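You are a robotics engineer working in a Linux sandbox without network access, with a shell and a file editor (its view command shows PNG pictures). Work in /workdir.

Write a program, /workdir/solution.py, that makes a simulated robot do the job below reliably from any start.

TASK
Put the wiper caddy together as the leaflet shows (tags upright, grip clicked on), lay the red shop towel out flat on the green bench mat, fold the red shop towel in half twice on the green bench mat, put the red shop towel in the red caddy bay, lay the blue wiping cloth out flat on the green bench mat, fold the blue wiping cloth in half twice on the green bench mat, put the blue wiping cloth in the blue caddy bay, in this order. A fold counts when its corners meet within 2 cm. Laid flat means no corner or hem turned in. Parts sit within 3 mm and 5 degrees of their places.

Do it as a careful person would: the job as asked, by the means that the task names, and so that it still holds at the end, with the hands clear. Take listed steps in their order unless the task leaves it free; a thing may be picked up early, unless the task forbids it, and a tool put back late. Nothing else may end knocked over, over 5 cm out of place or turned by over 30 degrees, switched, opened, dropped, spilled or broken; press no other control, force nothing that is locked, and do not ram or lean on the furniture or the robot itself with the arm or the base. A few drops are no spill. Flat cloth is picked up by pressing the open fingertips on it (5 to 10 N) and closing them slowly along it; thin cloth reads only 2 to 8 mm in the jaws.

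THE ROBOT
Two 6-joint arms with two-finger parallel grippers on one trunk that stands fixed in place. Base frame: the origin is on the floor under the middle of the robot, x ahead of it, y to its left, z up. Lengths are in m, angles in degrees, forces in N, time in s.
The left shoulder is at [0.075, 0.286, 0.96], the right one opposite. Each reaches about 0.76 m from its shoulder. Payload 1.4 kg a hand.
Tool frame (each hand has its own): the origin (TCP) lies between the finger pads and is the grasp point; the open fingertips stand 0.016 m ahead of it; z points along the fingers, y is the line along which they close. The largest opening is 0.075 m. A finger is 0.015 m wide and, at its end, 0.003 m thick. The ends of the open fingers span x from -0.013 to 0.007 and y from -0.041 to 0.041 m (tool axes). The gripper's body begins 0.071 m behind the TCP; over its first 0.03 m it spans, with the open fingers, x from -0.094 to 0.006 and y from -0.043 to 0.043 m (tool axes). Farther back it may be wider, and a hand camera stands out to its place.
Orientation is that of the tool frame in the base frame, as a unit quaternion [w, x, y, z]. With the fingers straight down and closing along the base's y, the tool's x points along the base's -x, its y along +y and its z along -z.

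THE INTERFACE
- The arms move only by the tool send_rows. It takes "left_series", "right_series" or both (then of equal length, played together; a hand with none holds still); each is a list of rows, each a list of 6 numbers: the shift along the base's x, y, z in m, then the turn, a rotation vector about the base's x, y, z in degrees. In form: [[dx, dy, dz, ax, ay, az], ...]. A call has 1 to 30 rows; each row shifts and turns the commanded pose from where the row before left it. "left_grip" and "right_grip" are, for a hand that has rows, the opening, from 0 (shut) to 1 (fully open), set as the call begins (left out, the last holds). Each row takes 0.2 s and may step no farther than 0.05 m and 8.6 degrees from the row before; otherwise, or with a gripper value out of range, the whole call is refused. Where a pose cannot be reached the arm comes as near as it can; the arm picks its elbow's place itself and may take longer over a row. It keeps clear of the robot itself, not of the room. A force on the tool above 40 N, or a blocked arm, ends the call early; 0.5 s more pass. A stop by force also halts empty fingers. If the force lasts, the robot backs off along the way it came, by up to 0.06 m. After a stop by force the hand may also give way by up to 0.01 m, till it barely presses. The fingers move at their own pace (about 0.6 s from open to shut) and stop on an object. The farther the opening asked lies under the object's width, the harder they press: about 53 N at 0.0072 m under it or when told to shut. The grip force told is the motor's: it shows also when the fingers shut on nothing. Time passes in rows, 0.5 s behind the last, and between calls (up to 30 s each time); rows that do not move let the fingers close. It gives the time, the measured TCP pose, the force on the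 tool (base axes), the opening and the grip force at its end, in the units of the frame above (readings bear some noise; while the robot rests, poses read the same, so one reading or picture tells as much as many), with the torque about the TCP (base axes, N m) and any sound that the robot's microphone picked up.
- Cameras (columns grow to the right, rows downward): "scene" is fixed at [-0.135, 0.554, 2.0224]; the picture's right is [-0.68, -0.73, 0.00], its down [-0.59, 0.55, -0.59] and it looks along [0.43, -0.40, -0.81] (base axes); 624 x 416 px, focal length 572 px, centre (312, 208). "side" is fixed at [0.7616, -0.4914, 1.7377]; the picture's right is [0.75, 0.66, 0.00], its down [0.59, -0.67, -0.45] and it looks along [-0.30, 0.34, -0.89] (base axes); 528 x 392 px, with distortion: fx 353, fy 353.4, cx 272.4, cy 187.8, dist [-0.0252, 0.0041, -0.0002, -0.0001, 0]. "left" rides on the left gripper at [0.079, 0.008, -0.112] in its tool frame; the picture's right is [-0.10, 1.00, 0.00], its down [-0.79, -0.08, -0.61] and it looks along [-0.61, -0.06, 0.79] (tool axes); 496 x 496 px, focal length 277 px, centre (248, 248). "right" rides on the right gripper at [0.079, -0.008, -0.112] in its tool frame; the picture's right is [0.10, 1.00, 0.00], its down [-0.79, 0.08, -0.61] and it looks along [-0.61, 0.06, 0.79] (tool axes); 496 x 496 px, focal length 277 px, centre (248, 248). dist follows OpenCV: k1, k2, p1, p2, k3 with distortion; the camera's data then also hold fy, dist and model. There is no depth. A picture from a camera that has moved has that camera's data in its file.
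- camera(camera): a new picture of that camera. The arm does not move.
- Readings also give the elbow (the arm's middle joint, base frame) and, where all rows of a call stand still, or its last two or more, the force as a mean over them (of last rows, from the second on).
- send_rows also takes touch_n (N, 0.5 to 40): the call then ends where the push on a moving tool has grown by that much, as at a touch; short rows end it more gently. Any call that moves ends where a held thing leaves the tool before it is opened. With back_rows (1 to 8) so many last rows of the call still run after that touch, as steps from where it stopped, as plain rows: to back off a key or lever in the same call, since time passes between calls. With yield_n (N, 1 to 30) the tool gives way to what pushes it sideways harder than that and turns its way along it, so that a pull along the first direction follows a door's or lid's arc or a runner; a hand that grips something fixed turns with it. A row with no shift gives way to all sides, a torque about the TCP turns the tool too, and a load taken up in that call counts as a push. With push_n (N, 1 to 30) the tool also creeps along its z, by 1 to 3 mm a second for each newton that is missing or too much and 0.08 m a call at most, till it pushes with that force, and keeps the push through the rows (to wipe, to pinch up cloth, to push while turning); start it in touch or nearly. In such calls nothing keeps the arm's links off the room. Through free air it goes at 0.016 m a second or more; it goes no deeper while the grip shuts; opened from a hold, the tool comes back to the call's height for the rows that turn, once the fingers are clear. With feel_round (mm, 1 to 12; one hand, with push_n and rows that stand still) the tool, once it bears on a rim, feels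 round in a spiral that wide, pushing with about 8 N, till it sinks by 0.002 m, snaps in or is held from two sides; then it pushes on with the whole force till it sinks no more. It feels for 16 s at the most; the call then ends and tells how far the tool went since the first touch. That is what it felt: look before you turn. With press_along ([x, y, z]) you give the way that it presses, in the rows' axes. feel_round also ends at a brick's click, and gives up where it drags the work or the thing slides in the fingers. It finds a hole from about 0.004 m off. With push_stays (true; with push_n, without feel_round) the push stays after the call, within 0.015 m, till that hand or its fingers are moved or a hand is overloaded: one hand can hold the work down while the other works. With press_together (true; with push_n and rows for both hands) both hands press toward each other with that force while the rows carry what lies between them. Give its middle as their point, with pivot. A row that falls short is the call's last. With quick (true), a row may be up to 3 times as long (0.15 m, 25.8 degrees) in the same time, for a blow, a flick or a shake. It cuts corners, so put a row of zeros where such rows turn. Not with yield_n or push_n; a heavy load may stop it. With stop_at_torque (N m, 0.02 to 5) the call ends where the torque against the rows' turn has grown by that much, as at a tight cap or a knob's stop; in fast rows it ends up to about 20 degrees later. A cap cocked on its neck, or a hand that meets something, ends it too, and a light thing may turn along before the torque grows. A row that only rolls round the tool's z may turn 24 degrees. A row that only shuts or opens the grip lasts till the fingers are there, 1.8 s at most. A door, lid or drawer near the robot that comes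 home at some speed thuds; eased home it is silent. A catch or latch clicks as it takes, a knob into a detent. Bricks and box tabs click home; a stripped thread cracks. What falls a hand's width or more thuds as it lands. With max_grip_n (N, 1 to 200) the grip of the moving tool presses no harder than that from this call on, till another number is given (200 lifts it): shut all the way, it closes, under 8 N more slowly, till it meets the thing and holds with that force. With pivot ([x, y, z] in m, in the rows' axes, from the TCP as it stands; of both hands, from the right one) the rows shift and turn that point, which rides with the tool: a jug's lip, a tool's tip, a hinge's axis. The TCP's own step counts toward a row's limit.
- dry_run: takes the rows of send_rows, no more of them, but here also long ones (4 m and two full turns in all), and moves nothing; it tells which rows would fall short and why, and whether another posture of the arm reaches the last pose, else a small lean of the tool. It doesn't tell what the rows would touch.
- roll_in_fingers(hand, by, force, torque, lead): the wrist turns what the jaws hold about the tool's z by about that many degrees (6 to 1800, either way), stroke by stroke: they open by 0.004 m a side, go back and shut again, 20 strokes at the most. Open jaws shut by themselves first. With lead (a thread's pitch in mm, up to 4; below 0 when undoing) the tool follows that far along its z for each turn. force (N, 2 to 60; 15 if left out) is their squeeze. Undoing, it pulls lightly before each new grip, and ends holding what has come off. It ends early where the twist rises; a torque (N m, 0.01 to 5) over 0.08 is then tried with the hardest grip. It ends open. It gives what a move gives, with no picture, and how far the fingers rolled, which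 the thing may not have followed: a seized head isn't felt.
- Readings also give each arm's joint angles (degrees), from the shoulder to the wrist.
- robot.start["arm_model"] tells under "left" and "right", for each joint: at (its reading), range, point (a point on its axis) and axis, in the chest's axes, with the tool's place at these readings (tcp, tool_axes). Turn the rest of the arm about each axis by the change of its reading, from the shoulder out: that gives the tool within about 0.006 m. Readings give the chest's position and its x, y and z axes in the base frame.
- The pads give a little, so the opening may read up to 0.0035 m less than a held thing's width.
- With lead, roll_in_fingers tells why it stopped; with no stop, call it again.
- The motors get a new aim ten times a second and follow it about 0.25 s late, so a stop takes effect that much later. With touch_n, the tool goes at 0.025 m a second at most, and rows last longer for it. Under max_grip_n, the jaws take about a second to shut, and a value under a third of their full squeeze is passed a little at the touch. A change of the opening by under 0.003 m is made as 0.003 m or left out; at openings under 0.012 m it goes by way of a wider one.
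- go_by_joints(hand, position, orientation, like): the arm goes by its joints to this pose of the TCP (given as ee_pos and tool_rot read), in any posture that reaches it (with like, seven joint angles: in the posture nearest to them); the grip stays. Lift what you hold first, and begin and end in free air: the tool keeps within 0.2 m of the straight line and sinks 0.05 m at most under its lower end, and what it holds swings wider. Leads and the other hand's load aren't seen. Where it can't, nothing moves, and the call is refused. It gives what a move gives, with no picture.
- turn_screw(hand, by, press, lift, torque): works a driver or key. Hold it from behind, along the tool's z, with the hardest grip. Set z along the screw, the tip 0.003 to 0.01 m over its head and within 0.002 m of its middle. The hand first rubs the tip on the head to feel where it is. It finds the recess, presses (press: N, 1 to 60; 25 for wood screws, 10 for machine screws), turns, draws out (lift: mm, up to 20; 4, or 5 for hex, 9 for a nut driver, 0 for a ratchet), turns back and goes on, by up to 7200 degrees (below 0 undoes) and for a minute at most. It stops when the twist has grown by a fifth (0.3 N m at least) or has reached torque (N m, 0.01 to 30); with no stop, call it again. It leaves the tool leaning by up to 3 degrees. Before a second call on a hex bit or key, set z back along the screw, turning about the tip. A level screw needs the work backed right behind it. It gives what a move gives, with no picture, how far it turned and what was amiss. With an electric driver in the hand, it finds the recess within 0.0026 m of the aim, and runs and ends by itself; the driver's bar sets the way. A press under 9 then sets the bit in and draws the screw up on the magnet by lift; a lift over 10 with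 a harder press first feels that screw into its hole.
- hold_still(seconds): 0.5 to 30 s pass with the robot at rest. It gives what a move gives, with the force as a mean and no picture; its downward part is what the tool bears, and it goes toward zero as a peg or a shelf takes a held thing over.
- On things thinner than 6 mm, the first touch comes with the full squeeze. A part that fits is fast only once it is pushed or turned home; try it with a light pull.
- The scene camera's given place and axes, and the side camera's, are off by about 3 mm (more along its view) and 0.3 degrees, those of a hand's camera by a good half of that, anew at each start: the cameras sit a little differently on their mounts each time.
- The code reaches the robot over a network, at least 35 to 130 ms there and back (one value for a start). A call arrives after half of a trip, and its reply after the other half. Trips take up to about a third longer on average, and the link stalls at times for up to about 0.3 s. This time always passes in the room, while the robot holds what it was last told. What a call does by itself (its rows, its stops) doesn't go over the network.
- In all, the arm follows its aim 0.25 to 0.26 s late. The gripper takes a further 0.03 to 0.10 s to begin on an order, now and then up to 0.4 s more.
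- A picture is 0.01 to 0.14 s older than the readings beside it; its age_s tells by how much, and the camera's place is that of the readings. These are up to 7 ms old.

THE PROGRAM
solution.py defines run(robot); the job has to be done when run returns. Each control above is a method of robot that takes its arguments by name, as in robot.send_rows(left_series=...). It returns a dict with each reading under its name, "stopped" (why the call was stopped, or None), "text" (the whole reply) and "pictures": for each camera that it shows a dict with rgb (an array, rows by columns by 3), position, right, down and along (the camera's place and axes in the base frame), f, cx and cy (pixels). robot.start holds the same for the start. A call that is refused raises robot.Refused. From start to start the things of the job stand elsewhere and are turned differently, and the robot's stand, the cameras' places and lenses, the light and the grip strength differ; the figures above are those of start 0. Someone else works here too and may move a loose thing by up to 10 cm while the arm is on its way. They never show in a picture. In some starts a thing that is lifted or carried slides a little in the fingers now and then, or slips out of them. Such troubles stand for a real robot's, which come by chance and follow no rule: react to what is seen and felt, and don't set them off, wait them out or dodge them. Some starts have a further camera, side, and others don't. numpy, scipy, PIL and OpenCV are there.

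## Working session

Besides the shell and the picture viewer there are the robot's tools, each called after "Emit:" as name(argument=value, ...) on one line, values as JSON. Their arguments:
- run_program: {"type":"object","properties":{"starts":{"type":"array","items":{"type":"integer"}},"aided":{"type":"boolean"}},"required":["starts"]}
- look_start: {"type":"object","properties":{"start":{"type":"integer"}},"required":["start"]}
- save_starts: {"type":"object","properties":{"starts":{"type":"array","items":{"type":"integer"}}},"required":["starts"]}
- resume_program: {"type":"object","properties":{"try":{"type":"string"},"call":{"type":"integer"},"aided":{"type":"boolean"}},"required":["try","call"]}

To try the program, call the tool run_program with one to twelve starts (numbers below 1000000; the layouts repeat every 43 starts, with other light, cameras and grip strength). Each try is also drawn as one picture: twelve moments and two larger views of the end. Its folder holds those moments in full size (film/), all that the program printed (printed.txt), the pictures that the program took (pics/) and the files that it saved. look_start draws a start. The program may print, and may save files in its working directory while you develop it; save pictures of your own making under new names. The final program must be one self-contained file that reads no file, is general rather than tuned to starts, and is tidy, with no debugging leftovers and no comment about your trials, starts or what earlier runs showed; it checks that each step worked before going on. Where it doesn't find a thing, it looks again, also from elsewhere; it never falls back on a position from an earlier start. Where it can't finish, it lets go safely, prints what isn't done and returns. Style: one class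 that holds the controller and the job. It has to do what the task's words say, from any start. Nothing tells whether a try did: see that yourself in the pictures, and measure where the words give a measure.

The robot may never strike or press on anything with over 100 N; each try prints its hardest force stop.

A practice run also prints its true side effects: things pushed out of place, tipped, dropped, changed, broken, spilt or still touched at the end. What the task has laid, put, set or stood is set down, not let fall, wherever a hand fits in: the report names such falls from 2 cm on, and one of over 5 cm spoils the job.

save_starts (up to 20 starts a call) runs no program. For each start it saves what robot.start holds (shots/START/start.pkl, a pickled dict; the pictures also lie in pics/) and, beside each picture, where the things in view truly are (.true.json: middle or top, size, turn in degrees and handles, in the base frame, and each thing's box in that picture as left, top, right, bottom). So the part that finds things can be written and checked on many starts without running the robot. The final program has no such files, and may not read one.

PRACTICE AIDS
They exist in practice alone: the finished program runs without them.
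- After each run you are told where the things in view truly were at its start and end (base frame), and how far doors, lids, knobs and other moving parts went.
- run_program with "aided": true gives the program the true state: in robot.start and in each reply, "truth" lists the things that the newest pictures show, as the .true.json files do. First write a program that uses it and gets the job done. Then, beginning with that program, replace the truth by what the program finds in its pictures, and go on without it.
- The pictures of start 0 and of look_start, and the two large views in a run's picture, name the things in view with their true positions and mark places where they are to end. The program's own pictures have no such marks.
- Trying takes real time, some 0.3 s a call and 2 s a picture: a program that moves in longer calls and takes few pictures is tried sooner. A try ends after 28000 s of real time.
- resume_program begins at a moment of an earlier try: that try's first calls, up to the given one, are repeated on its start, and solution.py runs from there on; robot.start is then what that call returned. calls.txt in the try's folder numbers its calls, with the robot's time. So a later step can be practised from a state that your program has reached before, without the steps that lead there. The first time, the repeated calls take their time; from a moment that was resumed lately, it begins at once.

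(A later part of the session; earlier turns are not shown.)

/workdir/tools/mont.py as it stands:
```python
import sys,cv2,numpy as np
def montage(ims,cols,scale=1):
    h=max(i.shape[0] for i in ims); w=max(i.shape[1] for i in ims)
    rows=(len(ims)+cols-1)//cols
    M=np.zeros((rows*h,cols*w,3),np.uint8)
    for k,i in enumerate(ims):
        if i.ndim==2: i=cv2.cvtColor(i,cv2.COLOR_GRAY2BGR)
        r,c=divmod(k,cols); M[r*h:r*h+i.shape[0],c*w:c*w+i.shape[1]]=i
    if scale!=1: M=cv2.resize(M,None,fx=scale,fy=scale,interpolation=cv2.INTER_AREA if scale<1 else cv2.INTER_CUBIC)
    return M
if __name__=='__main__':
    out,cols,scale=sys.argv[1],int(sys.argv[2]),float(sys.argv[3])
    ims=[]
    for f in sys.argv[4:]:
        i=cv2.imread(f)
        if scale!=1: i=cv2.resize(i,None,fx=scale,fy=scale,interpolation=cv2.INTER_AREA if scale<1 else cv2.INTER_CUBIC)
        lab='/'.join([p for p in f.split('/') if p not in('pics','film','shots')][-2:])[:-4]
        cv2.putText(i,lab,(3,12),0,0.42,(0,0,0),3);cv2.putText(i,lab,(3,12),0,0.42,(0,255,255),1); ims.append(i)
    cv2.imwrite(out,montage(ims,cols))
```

View /workdir/v/a.png

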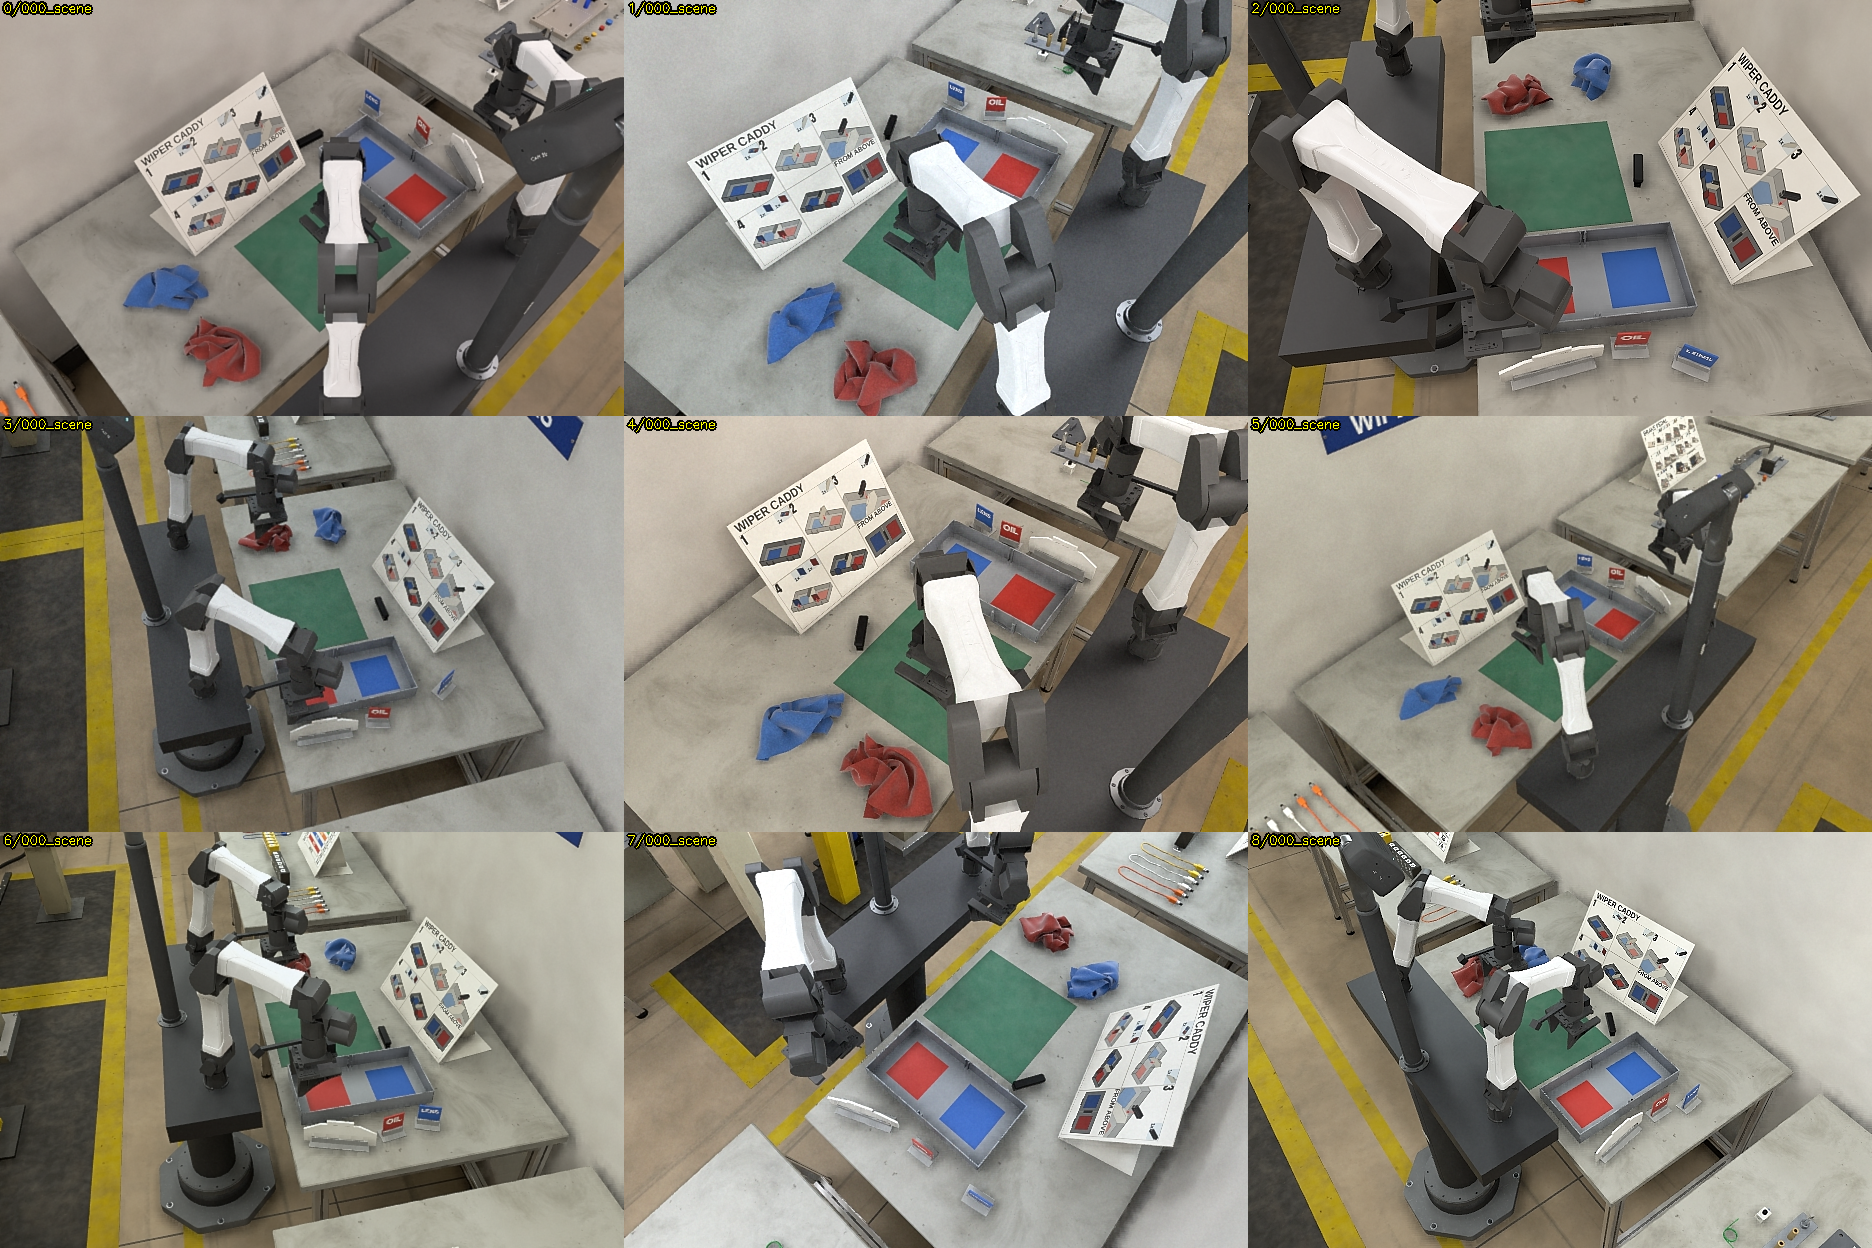

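```bash
cd /workdir && python3 - <<'E'
import cv2,numpy as np
a=cv2.imread('shots/1/pics/000_scene.png')[60:280,50:290]
b=cv2.imread('shots/2/pics/000_scene.png')[200:416,230:470]
a=cv2.resize(a,None,fx=4,fy=4,interpolation=cv2.INTER_CUBIC);b=cv2.resize(b,None,fx=4,fy=4,interpolation=cv2.INTER_CUBIC)
import sys; sys.path.insert(0,'tools'); from mont import montage
cv2.imwrite('v/a.png',montage([a,b],2))
E
python3 - <<'E'
import json,glob,pickle
for s in range(20):
    T={}
    for f in glob.glob(f'/workdir/shots/{s}/pics/*.true.json'):
        for t in json.load(open(f))['things']: T[t['name']]=t
    print(s,end=' ')
    for n in ['green bench mat','wiper caddy','red caddy bay','divider','red tag','blue tag','carry grip','red shop towel','blue wiping cloth']:
        t=T.get(n)
        if t is None: print('   -none-   ',end='|');continue
        c=t.get('centre',t.get('top'))
        print('%.3f %.3f %4s'%(c[0],c[1],int(t['yaw']) if 'yaw' in t else ''),end='|')
    print(set(T)-{'green bench mat','wiper caddy','red caddy bay','divider','red tag','blue tag','carry grip','red shop towel','blue wiping cloth','blue caddy bay','divider stand','first tag stand','second tag stand'},T['green bench mat']['top'][2],T['green bench mat']['size'])
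E
```

```text
0 0.425 0.000  -90|0.465 -0.301  -90|0.368 -0.305  -90|0.343 -0.488  -26|0.505 -0.484  -14|0.684 -0.457    1|0.725 -0.234   82|0.385 0.367     |0.598 0.360     |set() 0.742 [0.33, 0.33]
1 0.425 0.000  -90|0.465 -0.301  -90|0.368 -0.305  -90|0.368 -0.459   -1|0.524 -0.501   30|0.659 -0.488   -4|0.763 -0.277  112|0.360 0.344     |0.564 0.319     |set() 0.742 [0.33, 0.33]
2 0.425 0.000  -90|0.465 -0.301  -90|0.368 -0.305  -90|0.369 -0.472    8|0.520 -0.451   -5|0.630 -0.497  -30|0.631 -0.025   78|0.363 0.287     |0.584 0.342     |set() 0.742 [0.33, 0.33]
3 0.425 0.000  -90|0.465 -0.301  -90|0.368 -0.305  -90|0.360 -0.461   -4|0.521 -0.457  -16|0.749 -0.404   30|0.669 -0.062   90|0.381 0.362     |0.616 0.372     |set() 0.742 [0.33, 0.33]
4 0.425 -0.050  -90|0.465 -0.351  -90|0.368 -0.355  -90|0.350 -0.518    1|0.502 -0.506    6|0.597 -0.519   -7|0.625 -0.025  124|0.358 0.209     |0.582 0.223     |set() 0.742 [0.33, 0.33]
5 0.425 0.000  -90|0.465 -0.301  -90|0.368 -0.305  -90|0.345 -0.498  -18|0.503 -0.491   26|0.649 -0.480   24|0.640 -0.113  -71|0.369 0.295     |0.628 0.333     |set() 0.742 [0.33, 0.33]
6 0.425 0.000  -90|0.465 -0.301  -90|0.368 -0.305  -90|0.359 -0.489  -19|0.507 -0.488    7|0.613 -0.479  -22|0.608 -0.112  -93|0.386 0.341     |0.605 0.383     |set() 0.742 [0.33, 0.33]
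7 0.425 0.000  -90|0.465 -0.301  -90|0.368 -0.305  -90|0.351 -0.490   21|0.528 -0.460    5|0.703 -0.456    9|0.621 -0.136   57|0.363 0.343     |0.582 0.264     |set() 0.742 [0.33, 0.33]
8 0.375 -0.050  -90|0.415 -0.351  -90|0.318 -0.355  -90|0.316 -0.516    8|0.477 -0.509    0|0.571 -0.541    6|0.580 -0.158   60|0.347 0.328     |0.556 0.261     |set() 0.742 [0.33, 0.33]
9 0.425 0.000  -90|0.465 -0.301  -90|0.368 -0.305  -90|0.353 -0.455    7|0.507 -0.448    0|0.710 -0.387   -7|0.610 -0.111    2|0.329 0.327     |0.581 0.342     |set() 0.742 [0.33, 0.33]
10 0.425 0.000  -90|0.465 -0.301  -90|0.368 -0.305  -90|0.369 -0.473   -4|0.521 -0.483   10|0.651 -0.459  -20|0.608 -0.005 -132|0.348 0.296     |0.585 0.351     |set() 0.742 [0.33, 0.33]
11 0.375 -0.150  -90|0.415 -0.451  -90|0.318 -0.455  -90|0.337 -0.658   -2|0.470 -0.605    0|0.666 -0.546   14|0.558 -0.149   38|0.290 0.139     |0.537 0.190     |set() 0.742 [0.33, 0.33]
12 0.375 -0.050  -90|0.415 -0.351  -90|0.318 -0.355  -90|0.310 -0.510   -6|0.479 -0.507    5|0.670 -0.414   12|0.565 -0.155  166|0.290 0.320     |0.504 0.309     |set() 0.742 [0.33, 0.33]
13 0.425 -0.050  -90|0.465 -0.351  -90|0.368 -0.355  -90|0.371 -0.510    1|0.523 -0.524    0|0.722 -0.489   23|0.620 -0.061  115|0.372 0.242     |0.590 0.275     |set() 0.742 [0.33, 0.33]
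14 0.425 0.000  -90|0.465 -0.301  -90|0.368 -0.305  -90|0.361 -0.467   13|0.522 -0.456   11|0.618 -0.507   32|0.620 -0.082  -92|0.349 0.325     |0.629 0.340     |set() 0.742 [0.33, 0.33]
15 0.425 0.000  -90|0.465 -0.301  -90|0.368 -0.305  -90|0.359 -0.469   -3|0.514 -0.452   -2|0.667 -0.447   -8|0.628 -0.066  -89|0.373 0.269     |0.604 0.300     |set() 0.742 [0.33, 0.33]
16 0.425 0.000  -90|0.465 -0.301  -90|0.368 -0.305  -90|0.347 -0.500   -6|0.522 -0.461   -8|0.747 -0.422  -24|0.632 -0.074  -98|0.388 0.307     |0.578 0.328     |set() 0.742 [0.33, 0.33]
17 0.425 0.000  -90|0.465 -0.301  -90|0.368 -0.305  -90|0.376 -0.501  -17|0.531 -0.478    6|0.700 -0.463   10|0.645 -0.106  -87|0.342 0.254     |0.619 0.350     |set() 0.742 [0.33, 0.33]
18 0.425 0.000  -90|0.465 -0.301  -90|0.368 -0.305  -90|0.362 -0.498  -31|0.521 -0.488  -33|0.640 -0.473   18|0.648 -0.059  -90|0.395 0.256     |0.618 0.336     |set() 0.742 [0.33, 0.33]
19 0.425 0.000  -90|0.465 -0.301  -90|0.368 -0.305  -90|0.359 -0.495  -15|0.511 -0.503    9|0.621 -0.500  -18|0.723 -0.252  149|0.368 0.379     |0.607 0.290     |{'leaflet'} 0.742 [0.33, 0.33]
```

View /workdir/v/a.png

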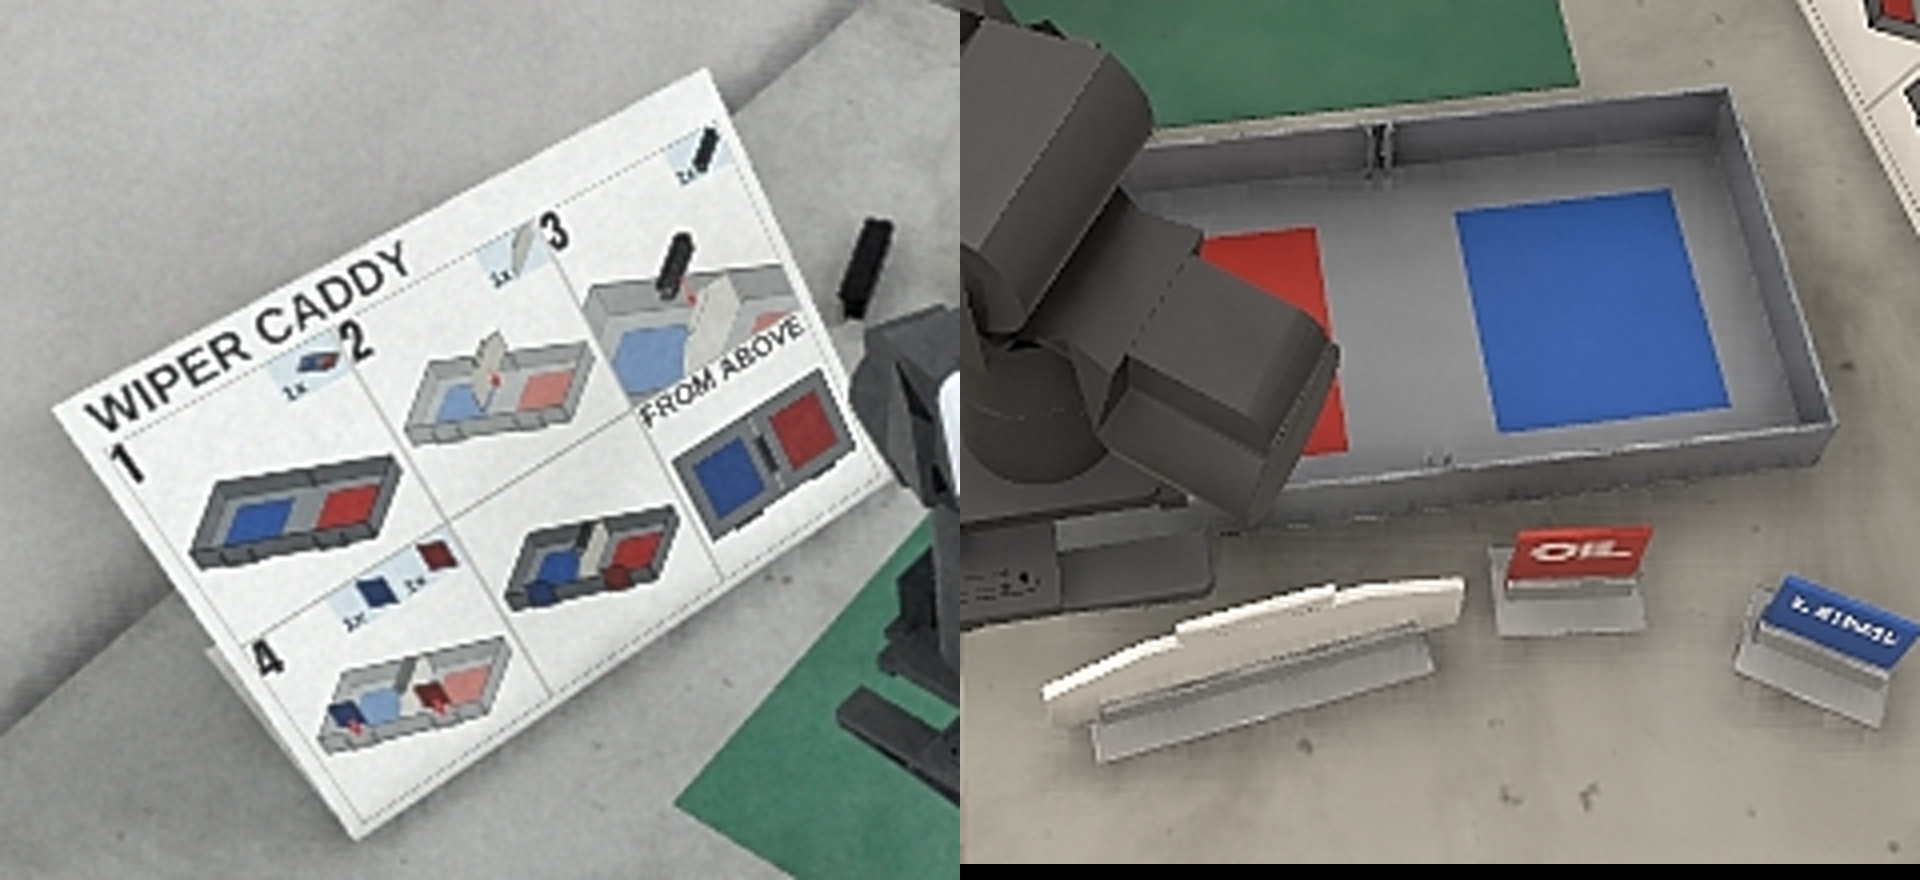

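Emit:
save_starts(starts=[20,21,22,23,24,25,26,27,28,29,30,31])

```text
shots/20: start.pkl, pics/000_scene.true.json, pics/000_right.true.json, pics/000_left.true.json, pics/000_side.true.json
shots/21: start.pkl, pics/000_scene.true.json, pics/000_right.true.json, pics/000_left.true.json, pics/000_side.true.json
shots/22: start.pkl, pics/000_scene.true.json, pics/000_right.true.json, pics/000_left.true.json, pics/000_side.true.json
shots/23: start.pkl, pics/000_scene.true.json, pics/000_right.true.json, pics/000_left.true.json, pics/000_side.true.json
shots/24: start.pkl, pics/000_scene.true.json, pics/000_right.true.json, pics/000_left.true.json, pics/000_side.true.json
shots/25: start.pkl, pics/000_scene.true.json, pics/000_right.true.json, pics/000_left.true.json, pics/000_side.true.json
shots/26: start.pkl, pics/000_scene.true.json, pics/000_right.true.json, pics/000_left.true.json, pics/000_side.true.json
shots/27: start.pkl, pics/000_scene.true.json, pics/000_right.true.json, pics/000_left.true.json, pics/000_side.true.json
shots/28: start.pkl, pics/000_scene.true.json, pics/000_right.true.json, pics/000_left.true.json, pics/000_side.true.json
shots/29: start.pkl, pics/000_scene.true.json, pics/000_right.true.json, pics/000_left.true.json, pics/000_side.true.json
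shots/30: start.pkl, pics/000_scene.true.json, pics/000_right.true.json, pics/000_left.true.json, pics/000_side.true.json
shots/31: start.pkl, pics/000_scene.true.json, pics/000_right.true.json, pics/000_left.true.json, pics/000_side.true.json
```

```bash
cd /workdir && python3 - <<'E'
import json,glob,pickle
for s in range(19,32):
    T={}
    for f in glob.glob(f'/workdir/shots/{s}/pics/*.true.json'):
        for t in json.load(open(f))['things']: T[t['name']]=t
    print(s,end=' ')
    for n in ['green bench mat','wiper caddy','red caddy bay','divider','red tag','blue tag','carry grip','red shop towel','blue wiping cloth']:
        t=T.get(n)
        if t is None: print('   -none-   ',end='|');continue
        c=t.get('centre',t.get('top'))
        print('%.3f %.3f %4s'%(c[0],c[1],int(t['yaw']) if 'yaw' in t else ''),end='|')
    d=pickle.load(open(f'shots/{s}/start.pkl','rb'))
    print(T.get('leaflet'),T['green bench mat']['top'][2],list(d['pictures']),d['pictures']['scene']['position'],d['pictures']['scene'].get('dist'),d['pictures'].get('side',{}).get('model'),d['pictures']['left']['f'],d['pictures']['left']['rgb'].shape,d['pictures'].get('side',d['pictures']['scene'])['rgb'].shape)
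E
python3 tools/mont.py v/a.png 4 0.8 shots/{9,10,11,12,13,14,15,16,17,18,19,20,21,22,23,24}/pics/000_scene.png
```

```text
19 0.425 0.000  -90|0.465 -0.301  -90|0.368 -0.305  -90|0.359 -0.495  -15|0.511 -0.503    9|0.621 -0.500  -18|0.723 -0.252  149|0.368 0.379     |0.607 0.290     |{'name': 'leaflet', 'centre': [0.753, 0.069, 0.873], 'size': [0.42, 0.193, 0.265], 'yaw': -98.0, 'tilt': 0, 'foot_top_z': [0.74, 1.005], 'box': [79, 327, 366, 496]} 0.742 ['scene', 'right', 'left', 'side'] [ 0.5983 -0.8532  1.4601] None radial 277.1 (496, 496, 3) (392, 528, 3)
20 0.425 0.000  -90|0.465 -0.301  -90|0.368 -0.305  -90|0.359 -0.457   -5|0.522 -0.465    6|0.700 -0.451   12|0.628 -0.065 -113|0.369 0.265     |0.592 0.333     |None 0.742 ['scene', 'right', 'left', 'side'] [ 0.0645 -1.5319  1.7518] None radial 277.1 (496, 496, 3) (392, 528, 3)
21 0.425 0.000  -90|0.465 -0.301  -90|0.368 -0.305  -90|0.361 -0.483    2|0.528 -0.460    3|0.497 -0.539   24|0.667 -0.129   82|0.335 0.342     |0.563 0.360     |None 0.742 ['scene', 'right', 'left', 'side'] [-0.1454  0.6002  2.0078] None radial 277.1 (496, 496, 3) (392, 528, 3)
22 0.425 -0.050  -90|0.465 -0.351  -90|0.368 -0.355  -90|0.363 -0.529   -9|0.525 -0.547    6|0.638 -0.542  -36|0.583 -0.148   73|0.353 0.245     |0.586 0.285     |None 0.742 ['scene', 'right', 'left', 'side'] [0.7746 1.0029 1.6193] None radial 277.1 (496, 496, 3) (392, 528, 3)
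23 0.425 0.000  -90|0.465 -0.301  -90|0.368 -0.305  -90|0.362 -0.478   16|0.513 -0.473   24|0.663 -0.471  -16|0.613 -0.033 -169|0.346 0.320     |0.575 0.289     |None 0.742 ['scene', 'right', 'left', 'side'] [ 0.524  -1.0643  1.7815] None radial 277.1 (496, 496, 3) (392, 528, 3)
24 0.425 0.000  -90|0.465 -0.301  -90|0.368 -0.305  -90|0.375 -0.492   10|0.527 -0.463   -8|0.737 -0.398  -34|0.623 -0.018  125|0.384 0.289     |0.612 0.342     |None 0.742 ['scene', 'right', 'left', 'side'] [-0.5132  0.8822  2.096 ] None radial 277.1 (496, 496, 3) (392, 528, 3)
25 0.375 -0.150  -90|0.415 -0.451  -90|0.318 -0.455  -90|0.299 -0.620   -2|0.466 -0.648   16|0.569 -0.656   -9|0.683 -0.477  -32|0.307 0.226     |0.528 0.186     |None 0.742 ['scene', 'right', 'left', 'side'] [0.2738 0.4576 1.6692] None radial 277.1 (496, 496, 3) (392, 528, 3)
26 0.425 0.000  -90|0.465 -0.301  -90|0.368 -0.305  -90|0.366 -0.489    7|0.528 -0.483   14|0.650 -0.455  -16|0.665 -0.045  147|0.385 0.375     |0.583 0.349     |None 0.742 ['scene', 'right', 'left', 'side'] [ 0.3802 -0.7507  1.6164] None radial 277.1 (496, 496, 3) (392, 528, 3)
27 0.425 0.000  -90|0.465 -0.301  -90|0.368 -0.305  -90|0.371 -0.497  -25|0.515 -0.464   -2|0.680 -0.476  -14|0.677 -0.101 -100|0.338 0.356     |0.549 0.264     |None 0.742 ['scene', 'right', 'left', 'side'] [ 0.2308 -0.7467  1.6372] None radial 277.1 (496, 496, 3) (392, 528, 3)
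28 0.425 0.000  -90|0.465 -0.301  -90|0.368 -0.305  -90|0.354 -0.472   20|0.530 -0.485   10|0.641 -0.478    5|0.646 -0.051   96|0.330 0.334     |0.542 0.362     |None 0.742 ['scene', 'right', 'left', 'side'] [-0.4189  0.7563  2.2771] None radial 277.1 (496, 496, 3) (392, 528, 3)
29 0.425 0.000  -90|0.465 -0.301  -90|0.368 -0.305  -90|0.366 -0.473   18|0.510 -0.446   -2|0.660 -0.478    2|0.623 -0.021   25|0.315 0.284     |0.570 0.339     |None 0.742 ['scene', 'right', 'left', 'side'] [0.8698 0.6634 1.4408] None radial 277.1 (496, 496, 3) (392, 528, 3)
30 0.425 0.000  -90|0.465 -0.301  -90|0.368 -0.305  -90|0.360 -0.456   -4|0.507 -0.445    0|0.525 -0.524    3|0.646 -0.086  -91|0.381 0.259     |0.613 0.355     |None 0.742 ['scene', 'right', 'left', 'side'] [-0.2032 -1.8549  2.1347] None radial 277.1 (496, 496, 3) (392, 528, 3)
31 0.425 0.000  -90|0.465 -0.301  -90|0.368 -0.305  -90|0.343 -0.492  -27|0.486 -0.472   -3|0.743 -0.365  -23|0.667 -0.036  -88|0.363 0.287     |0.591 0.337     |None 0.742 ['scene', 'right', 'left', 'side'] [0.0341 0.6915 1.9929] None radial 277.1 (496, 496, 3) (392, 528, 3)
```

View /workdir/v/a.png

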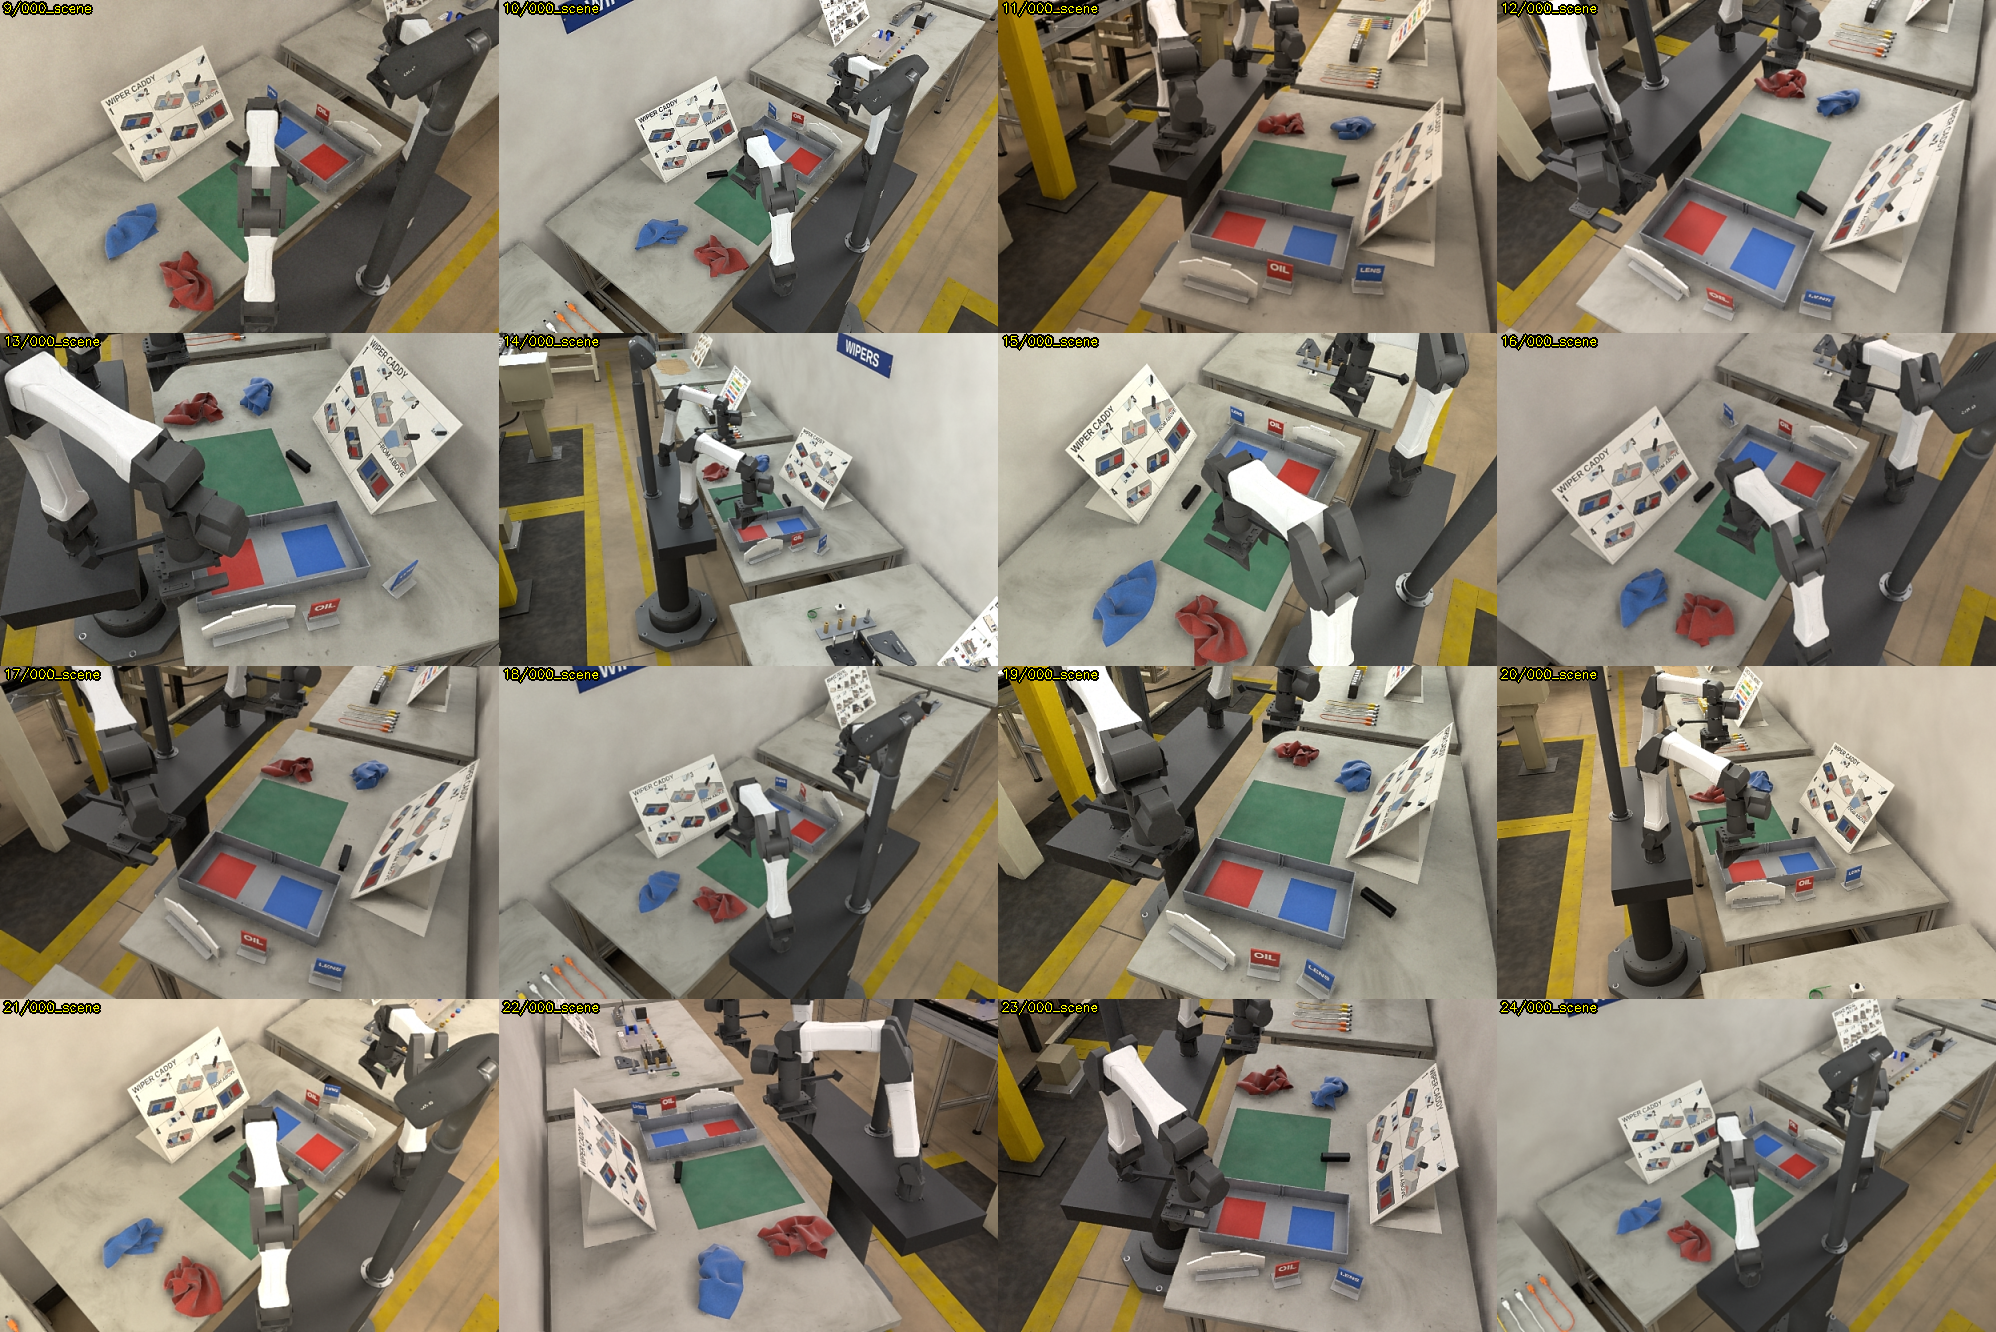

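```bash
cd /workdir && cat > solution.py <<'E'
import numpy as np, time, os, sys, pickle
from scipy.spatial.transform import Rotation as Rot
def q2R(q): return Rot.from_quat([q[1],q[2],q[3],q[0]]).as_matrix()
DOWN=np.diag([-1.,1,-1])
def ori(yaw=0,pitch=0,roll=0):
    return Rot.from_euler('xyz',[roll,-pitch,yaw],degrees=True).as_matrix()@DOWN
def run(robot):
    print(os.getcwd(),os.listdir('.'),__file__)
    print([a for a in dir(robot) if not a.startswith('_')])
    r=robot.start
    cmd={h:(np.array(r[h+'_ee_pos']),q2R(r[h+'_tool_rot'])) for h in('left','right')}
    def move(h,p,R,**kw):
        p0,R0=cmd[h]; d=np.array(p)-p0; rv=Rot.from_matrix(R@R0.T).as_rotvec(degrees=True)
        n=int(max(np.linalg.norm(d)/0.04,np.linalg.norm(rv)/8))+1
        t=time.time()
        r=robot.send_rows(**{h+'_series':[list(d/n)+list(rv/n)]*n},**kw)
        cmd[h]=(np.array(p,float),R)
        print(h,n,'rows',round(time.time()-t,2),'s; t',r['time'],'err',np.round((np.array(r[h+'_ee_pos'])-p)*1000,1),np.round(Rot.from_matrix(q2R(r[h+'_tool_rot'])@R.T).as_rotvec(degrees=True),2),r[h+'_ft_force'],r['stopped'],list(r['pictures']))
        return r
    def cam(c):
        t=time.time(); r=robot.camera(camera=c); print('cam',c,round(time.time()-t,2),r.get('time'),list(r)); return r
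    r=move('left',[0.45,0.1,0.95],ori(0,30)); print(r['text']); print(r.get('truth'))
    r=cam('left'); print(r['text'])
    move('left',[0.55,0.1,1.05],ori(0,55)); cam('left')
    move('left',[0.60,0.02,1.05],ori(-8,55)); cam('left')
    move('left',[0.60,0.15,0.98],ori(-8,55)); cam('left')
    move('left',[0.35,0.3,0.98],ori(0,0)); cam('left')
    move('right',[0.35,-0.3,0.98],ori(0,0)); cam('right')
    move('right',[0.46,-0.3,0.88],ori(0,0)); cam('right')
    move('right',[0.46,-0.22,0.83],ori(0,0)); cam('right')
    move('right',[0.40,-0.20,0.83],ori(0,0)); cam('right')
    move('right',[0.37,-0.20,0.83],ori(-90,0)); cam('right')
    move('right',[0.465,-0.22,0.83],ori(-90,0)); cam('right')
    move('right',[0.465,-0.41,0.85],ori(-90,0)); cam('right')
    move('right',[0.35,-0.5,0.87],ori(-90,0)); cam('right')
    move('right',[0.505,-0.5,0.85],ori(-90,0)); cam('right')
    move('right',[0.55,-0.3,0.9],ori(0,0)); cam('right')
    move('right',[0.72,-0.24,0.82],ori(0,25)); cam('right')
    cam('scene');cam('side')
E
```

```text
(no output)
```

Emit:
run_program(starts=[0], aided=true)

```text
start 0: the program ran to its end; ended at 25 s after 34 calls; force stops 0; side effects: none; picture: runs/003_start0/film.png
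truly, at the start (base frame, m): divider middle [0.343, -0.488, 0.788], turned -26.0 degrees; red tag middle [0.505, -0.484, 0.781], turned -14.0 degrees; blue tag middle [0.684, -0.457, 0.781], turned 1.0 degrees; carry grip middle [0.725, -0.234, 0.753], turned 82.0 degrees; red shop towel middle [0.385, 0.367, 0.757], its own corners [[0.421, 0.393, 0.741], [0.484, 0.347, 0.751], [0.322, 0.344, 0.741], [0.343, 0.448, 0.748]], 26% lying open; green bench mat top [0.425, 0.0, 0.742], turned -90.0 degrees; red caddy bay top [0.368, -0.305, 0.744], turned -90.0 degrees; blue wiping cloth middle [0.598, 0.36, 0.759], its own corners [[0.52, 0.364, 0.741], [0.518, 0.301, 0.741], [0.587, 0.279, 0.753], [0.63, 0.467, 0.741]], 23% lying open; blue caddy bay top [0.562, -0.305, 0.744], turned -90.0 degrees; divider stand middle [0.343, -0.488, 0.753], turned -26.0 degrees; first tag stand middle [0.505, -0.484, 0.753], turned -14.0 degrees; wiper caddy middle [0.465, -0.301, 0.765], turned -90.0 degrees
truly, at the end (base frame, m): divider middle [0.343, -0.488, 0.788], turned -26.0 degrees; red tag middle [0.505, -0.484, 0.781], turned -14.0 degrees; blue tag middle [0.684, -0.457, 0.781], turned 1.0 degrees; carry grip middle [0.725, -0.234, 0.753], turned 82.0 degrees; red shop towel middle [0.385, 0.367, 0.757], its own corners [[0.421, 0.393, 0.741], [0.484, 0.347, 0.751], [0.322, 0.344, 0.741], [0.343, 0.448, 0.748]], 26% lying open; green bench mat top [0.425, 0.0, 0.742], turned -90.0 degrees; red caddy bay top [0.368, -0.305, 0.744], turned -90.0 degrees; blue wiping cloth middle [0.598, 0.36, 0.759], its own corners [[0.52, 0.364, 0.741], [0.518, 0.301, 0.741], [0.587, 0.279, 0.753], [0.63, 0.467, 0.741]], 23% lying open; blue caddy bay top [0.562, -0.305, 0.744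], turned -90.0 degrees; first tag stand middle [0.505, -0.484, 0.753], turned -14.0 degrees; wiper caddy middle [0.465, -0.301, 0.765], turned -90.0 degrees; second tag stand middle [0.684, -0.457, 0.753], turned 1.0 degrees; divider stand middle [0.343, -0.488, 0.753], turned -26.0 degrees
 []
cam left 0.86 None ['stopped', 'text', 'taken', 'truth', 'pictures']
left 3 rows 0.89 s; t 4.4 err [1.9 1.6 1.2] [-0.04 -0.18  0.35] [-3.3, 2.8, -1.7] None []
cam left 0.78 None ['stopped', 'text', 'taken', 'truth', 'pictures']
left 4 rows 1.35 s; t 5.9 err [-0.4 -0.3 -3.9] [0.11 0.48 0.15] [2.6, -0.5, 0.1] None []
cam left 1.01 None ['stopped', 'text', 'taken', 'truth', 'pictures']
left 8 rows 1.84 s; t 8.1 err [ 1.2 -0.2  0.3] [0.11 0.11 0.  ] [1.4, -0.6, -0.3] None []
cam left 0.88 None ['stopped', 'text', 'taken', 'truth', 'pictures']
right 6 rows 1.74 s; t 9.9 err [1.2 1.5 1.5] [ 0.11 -0.46  0.23] [0.2, 0.0, 0.6] None []
cam right 0.92 None ['stopped', 'text', 'taken', 'truth', 'pictures']
right 4 rows 1.45 s; t 11.3 err [-0.8  2.8  1.8] [0.11 0.   0.11] [-2.6, 0.3, -0.7] None []
cam right 1.47 None ['stopped', 'text', 'taken', 'truth', 'pictures']
right 3 rows 1.16 s; t 12.6 err [0.5 0.6 2.9] [ 0.34 -0.23  0.23] [-2.4, -1.1, 0.1] None []
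cam right 0.83 None ['stopped', 'text', 'taken', 'truth', 'pictures']
right 2 rows 0.99 s; t 13.6 err [ 0.5  1.8 -1.1] [0.46 0.11 0.11] [1.5, 0.9, -0.3] None []
cam right 0.79 None ['stopped', 'text', 'taken', 'truth', 'pictures']
right 12 rows 3.06 s; t 16.7 err [ 0.7 -0.4 -0.5] [-0.08  0.08 -0.  ] [-2.0, -0.2, -0.4] None []
cam right 1.44 None ['stopped', 'text', 'taken', 'truth', 'pictures']
right 3 rows 1.14 s; t 17.9 err [1.  1.4 1.9] [-0.24 -0.08 -0.16] [-2.7, 0.3, -0.1] None []
cam right 1.1 None ['stopped', 'text', 'taken', 'truth', 'pictures']
right 5 rows 1.39 s; t 19.6 err [ 0.  -2.2  1.9] [-0.57  0.24 -0.16] [-2.0, 1.4, -1.1] None []
cam right 1.13 None ['stopped', 'text', 'taken', 'truth', 'pictures']
right 4 rows 1.4 s; t 21.0 err [ 0.4 -0.7 -1.4] [-0.57  0.57 -0.08] [1.9, -1.0, -0.3] None []
cam right 1.17 None ['stopped', 'text', 'taken', 'truth', 'pictures']
right 4 rows 1.44 s; t 22.4 err [-0.6  0.2  1.5] [-0.49  0.32 -0.  ] [-4.1, 2.0, 0.8] None []
cam right 1.8 None ['stopped', 'text', 'taken', 'truth', 'pictures']
right 12 rows 1.74 s; t 24.2 err [ -26.  -107.9  -27.5] [  0.12  -0.35 -49.03] [3.4, -0.6, 0.7] None []
cam right 1.58 None ['stopped', 'text', 'taken', 'truth', 'pictures']
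right 5 rows 1.31 s; t 25.2 err [-155.9 -152.2   29.9] [ 12.98  16.74 -47.06] [-1.2, 0.3, -0.2] None []
cam right 1.27 None ['stopped', 'text', 'taken', 'truth', 'pictures']
cam scene 1.37 None ['stopped', 'text', 'taken', 'truth', 'pictures']
cam side 1.16 None ['stopped', 'text', 'taken', 'truth', 'pictures']
```

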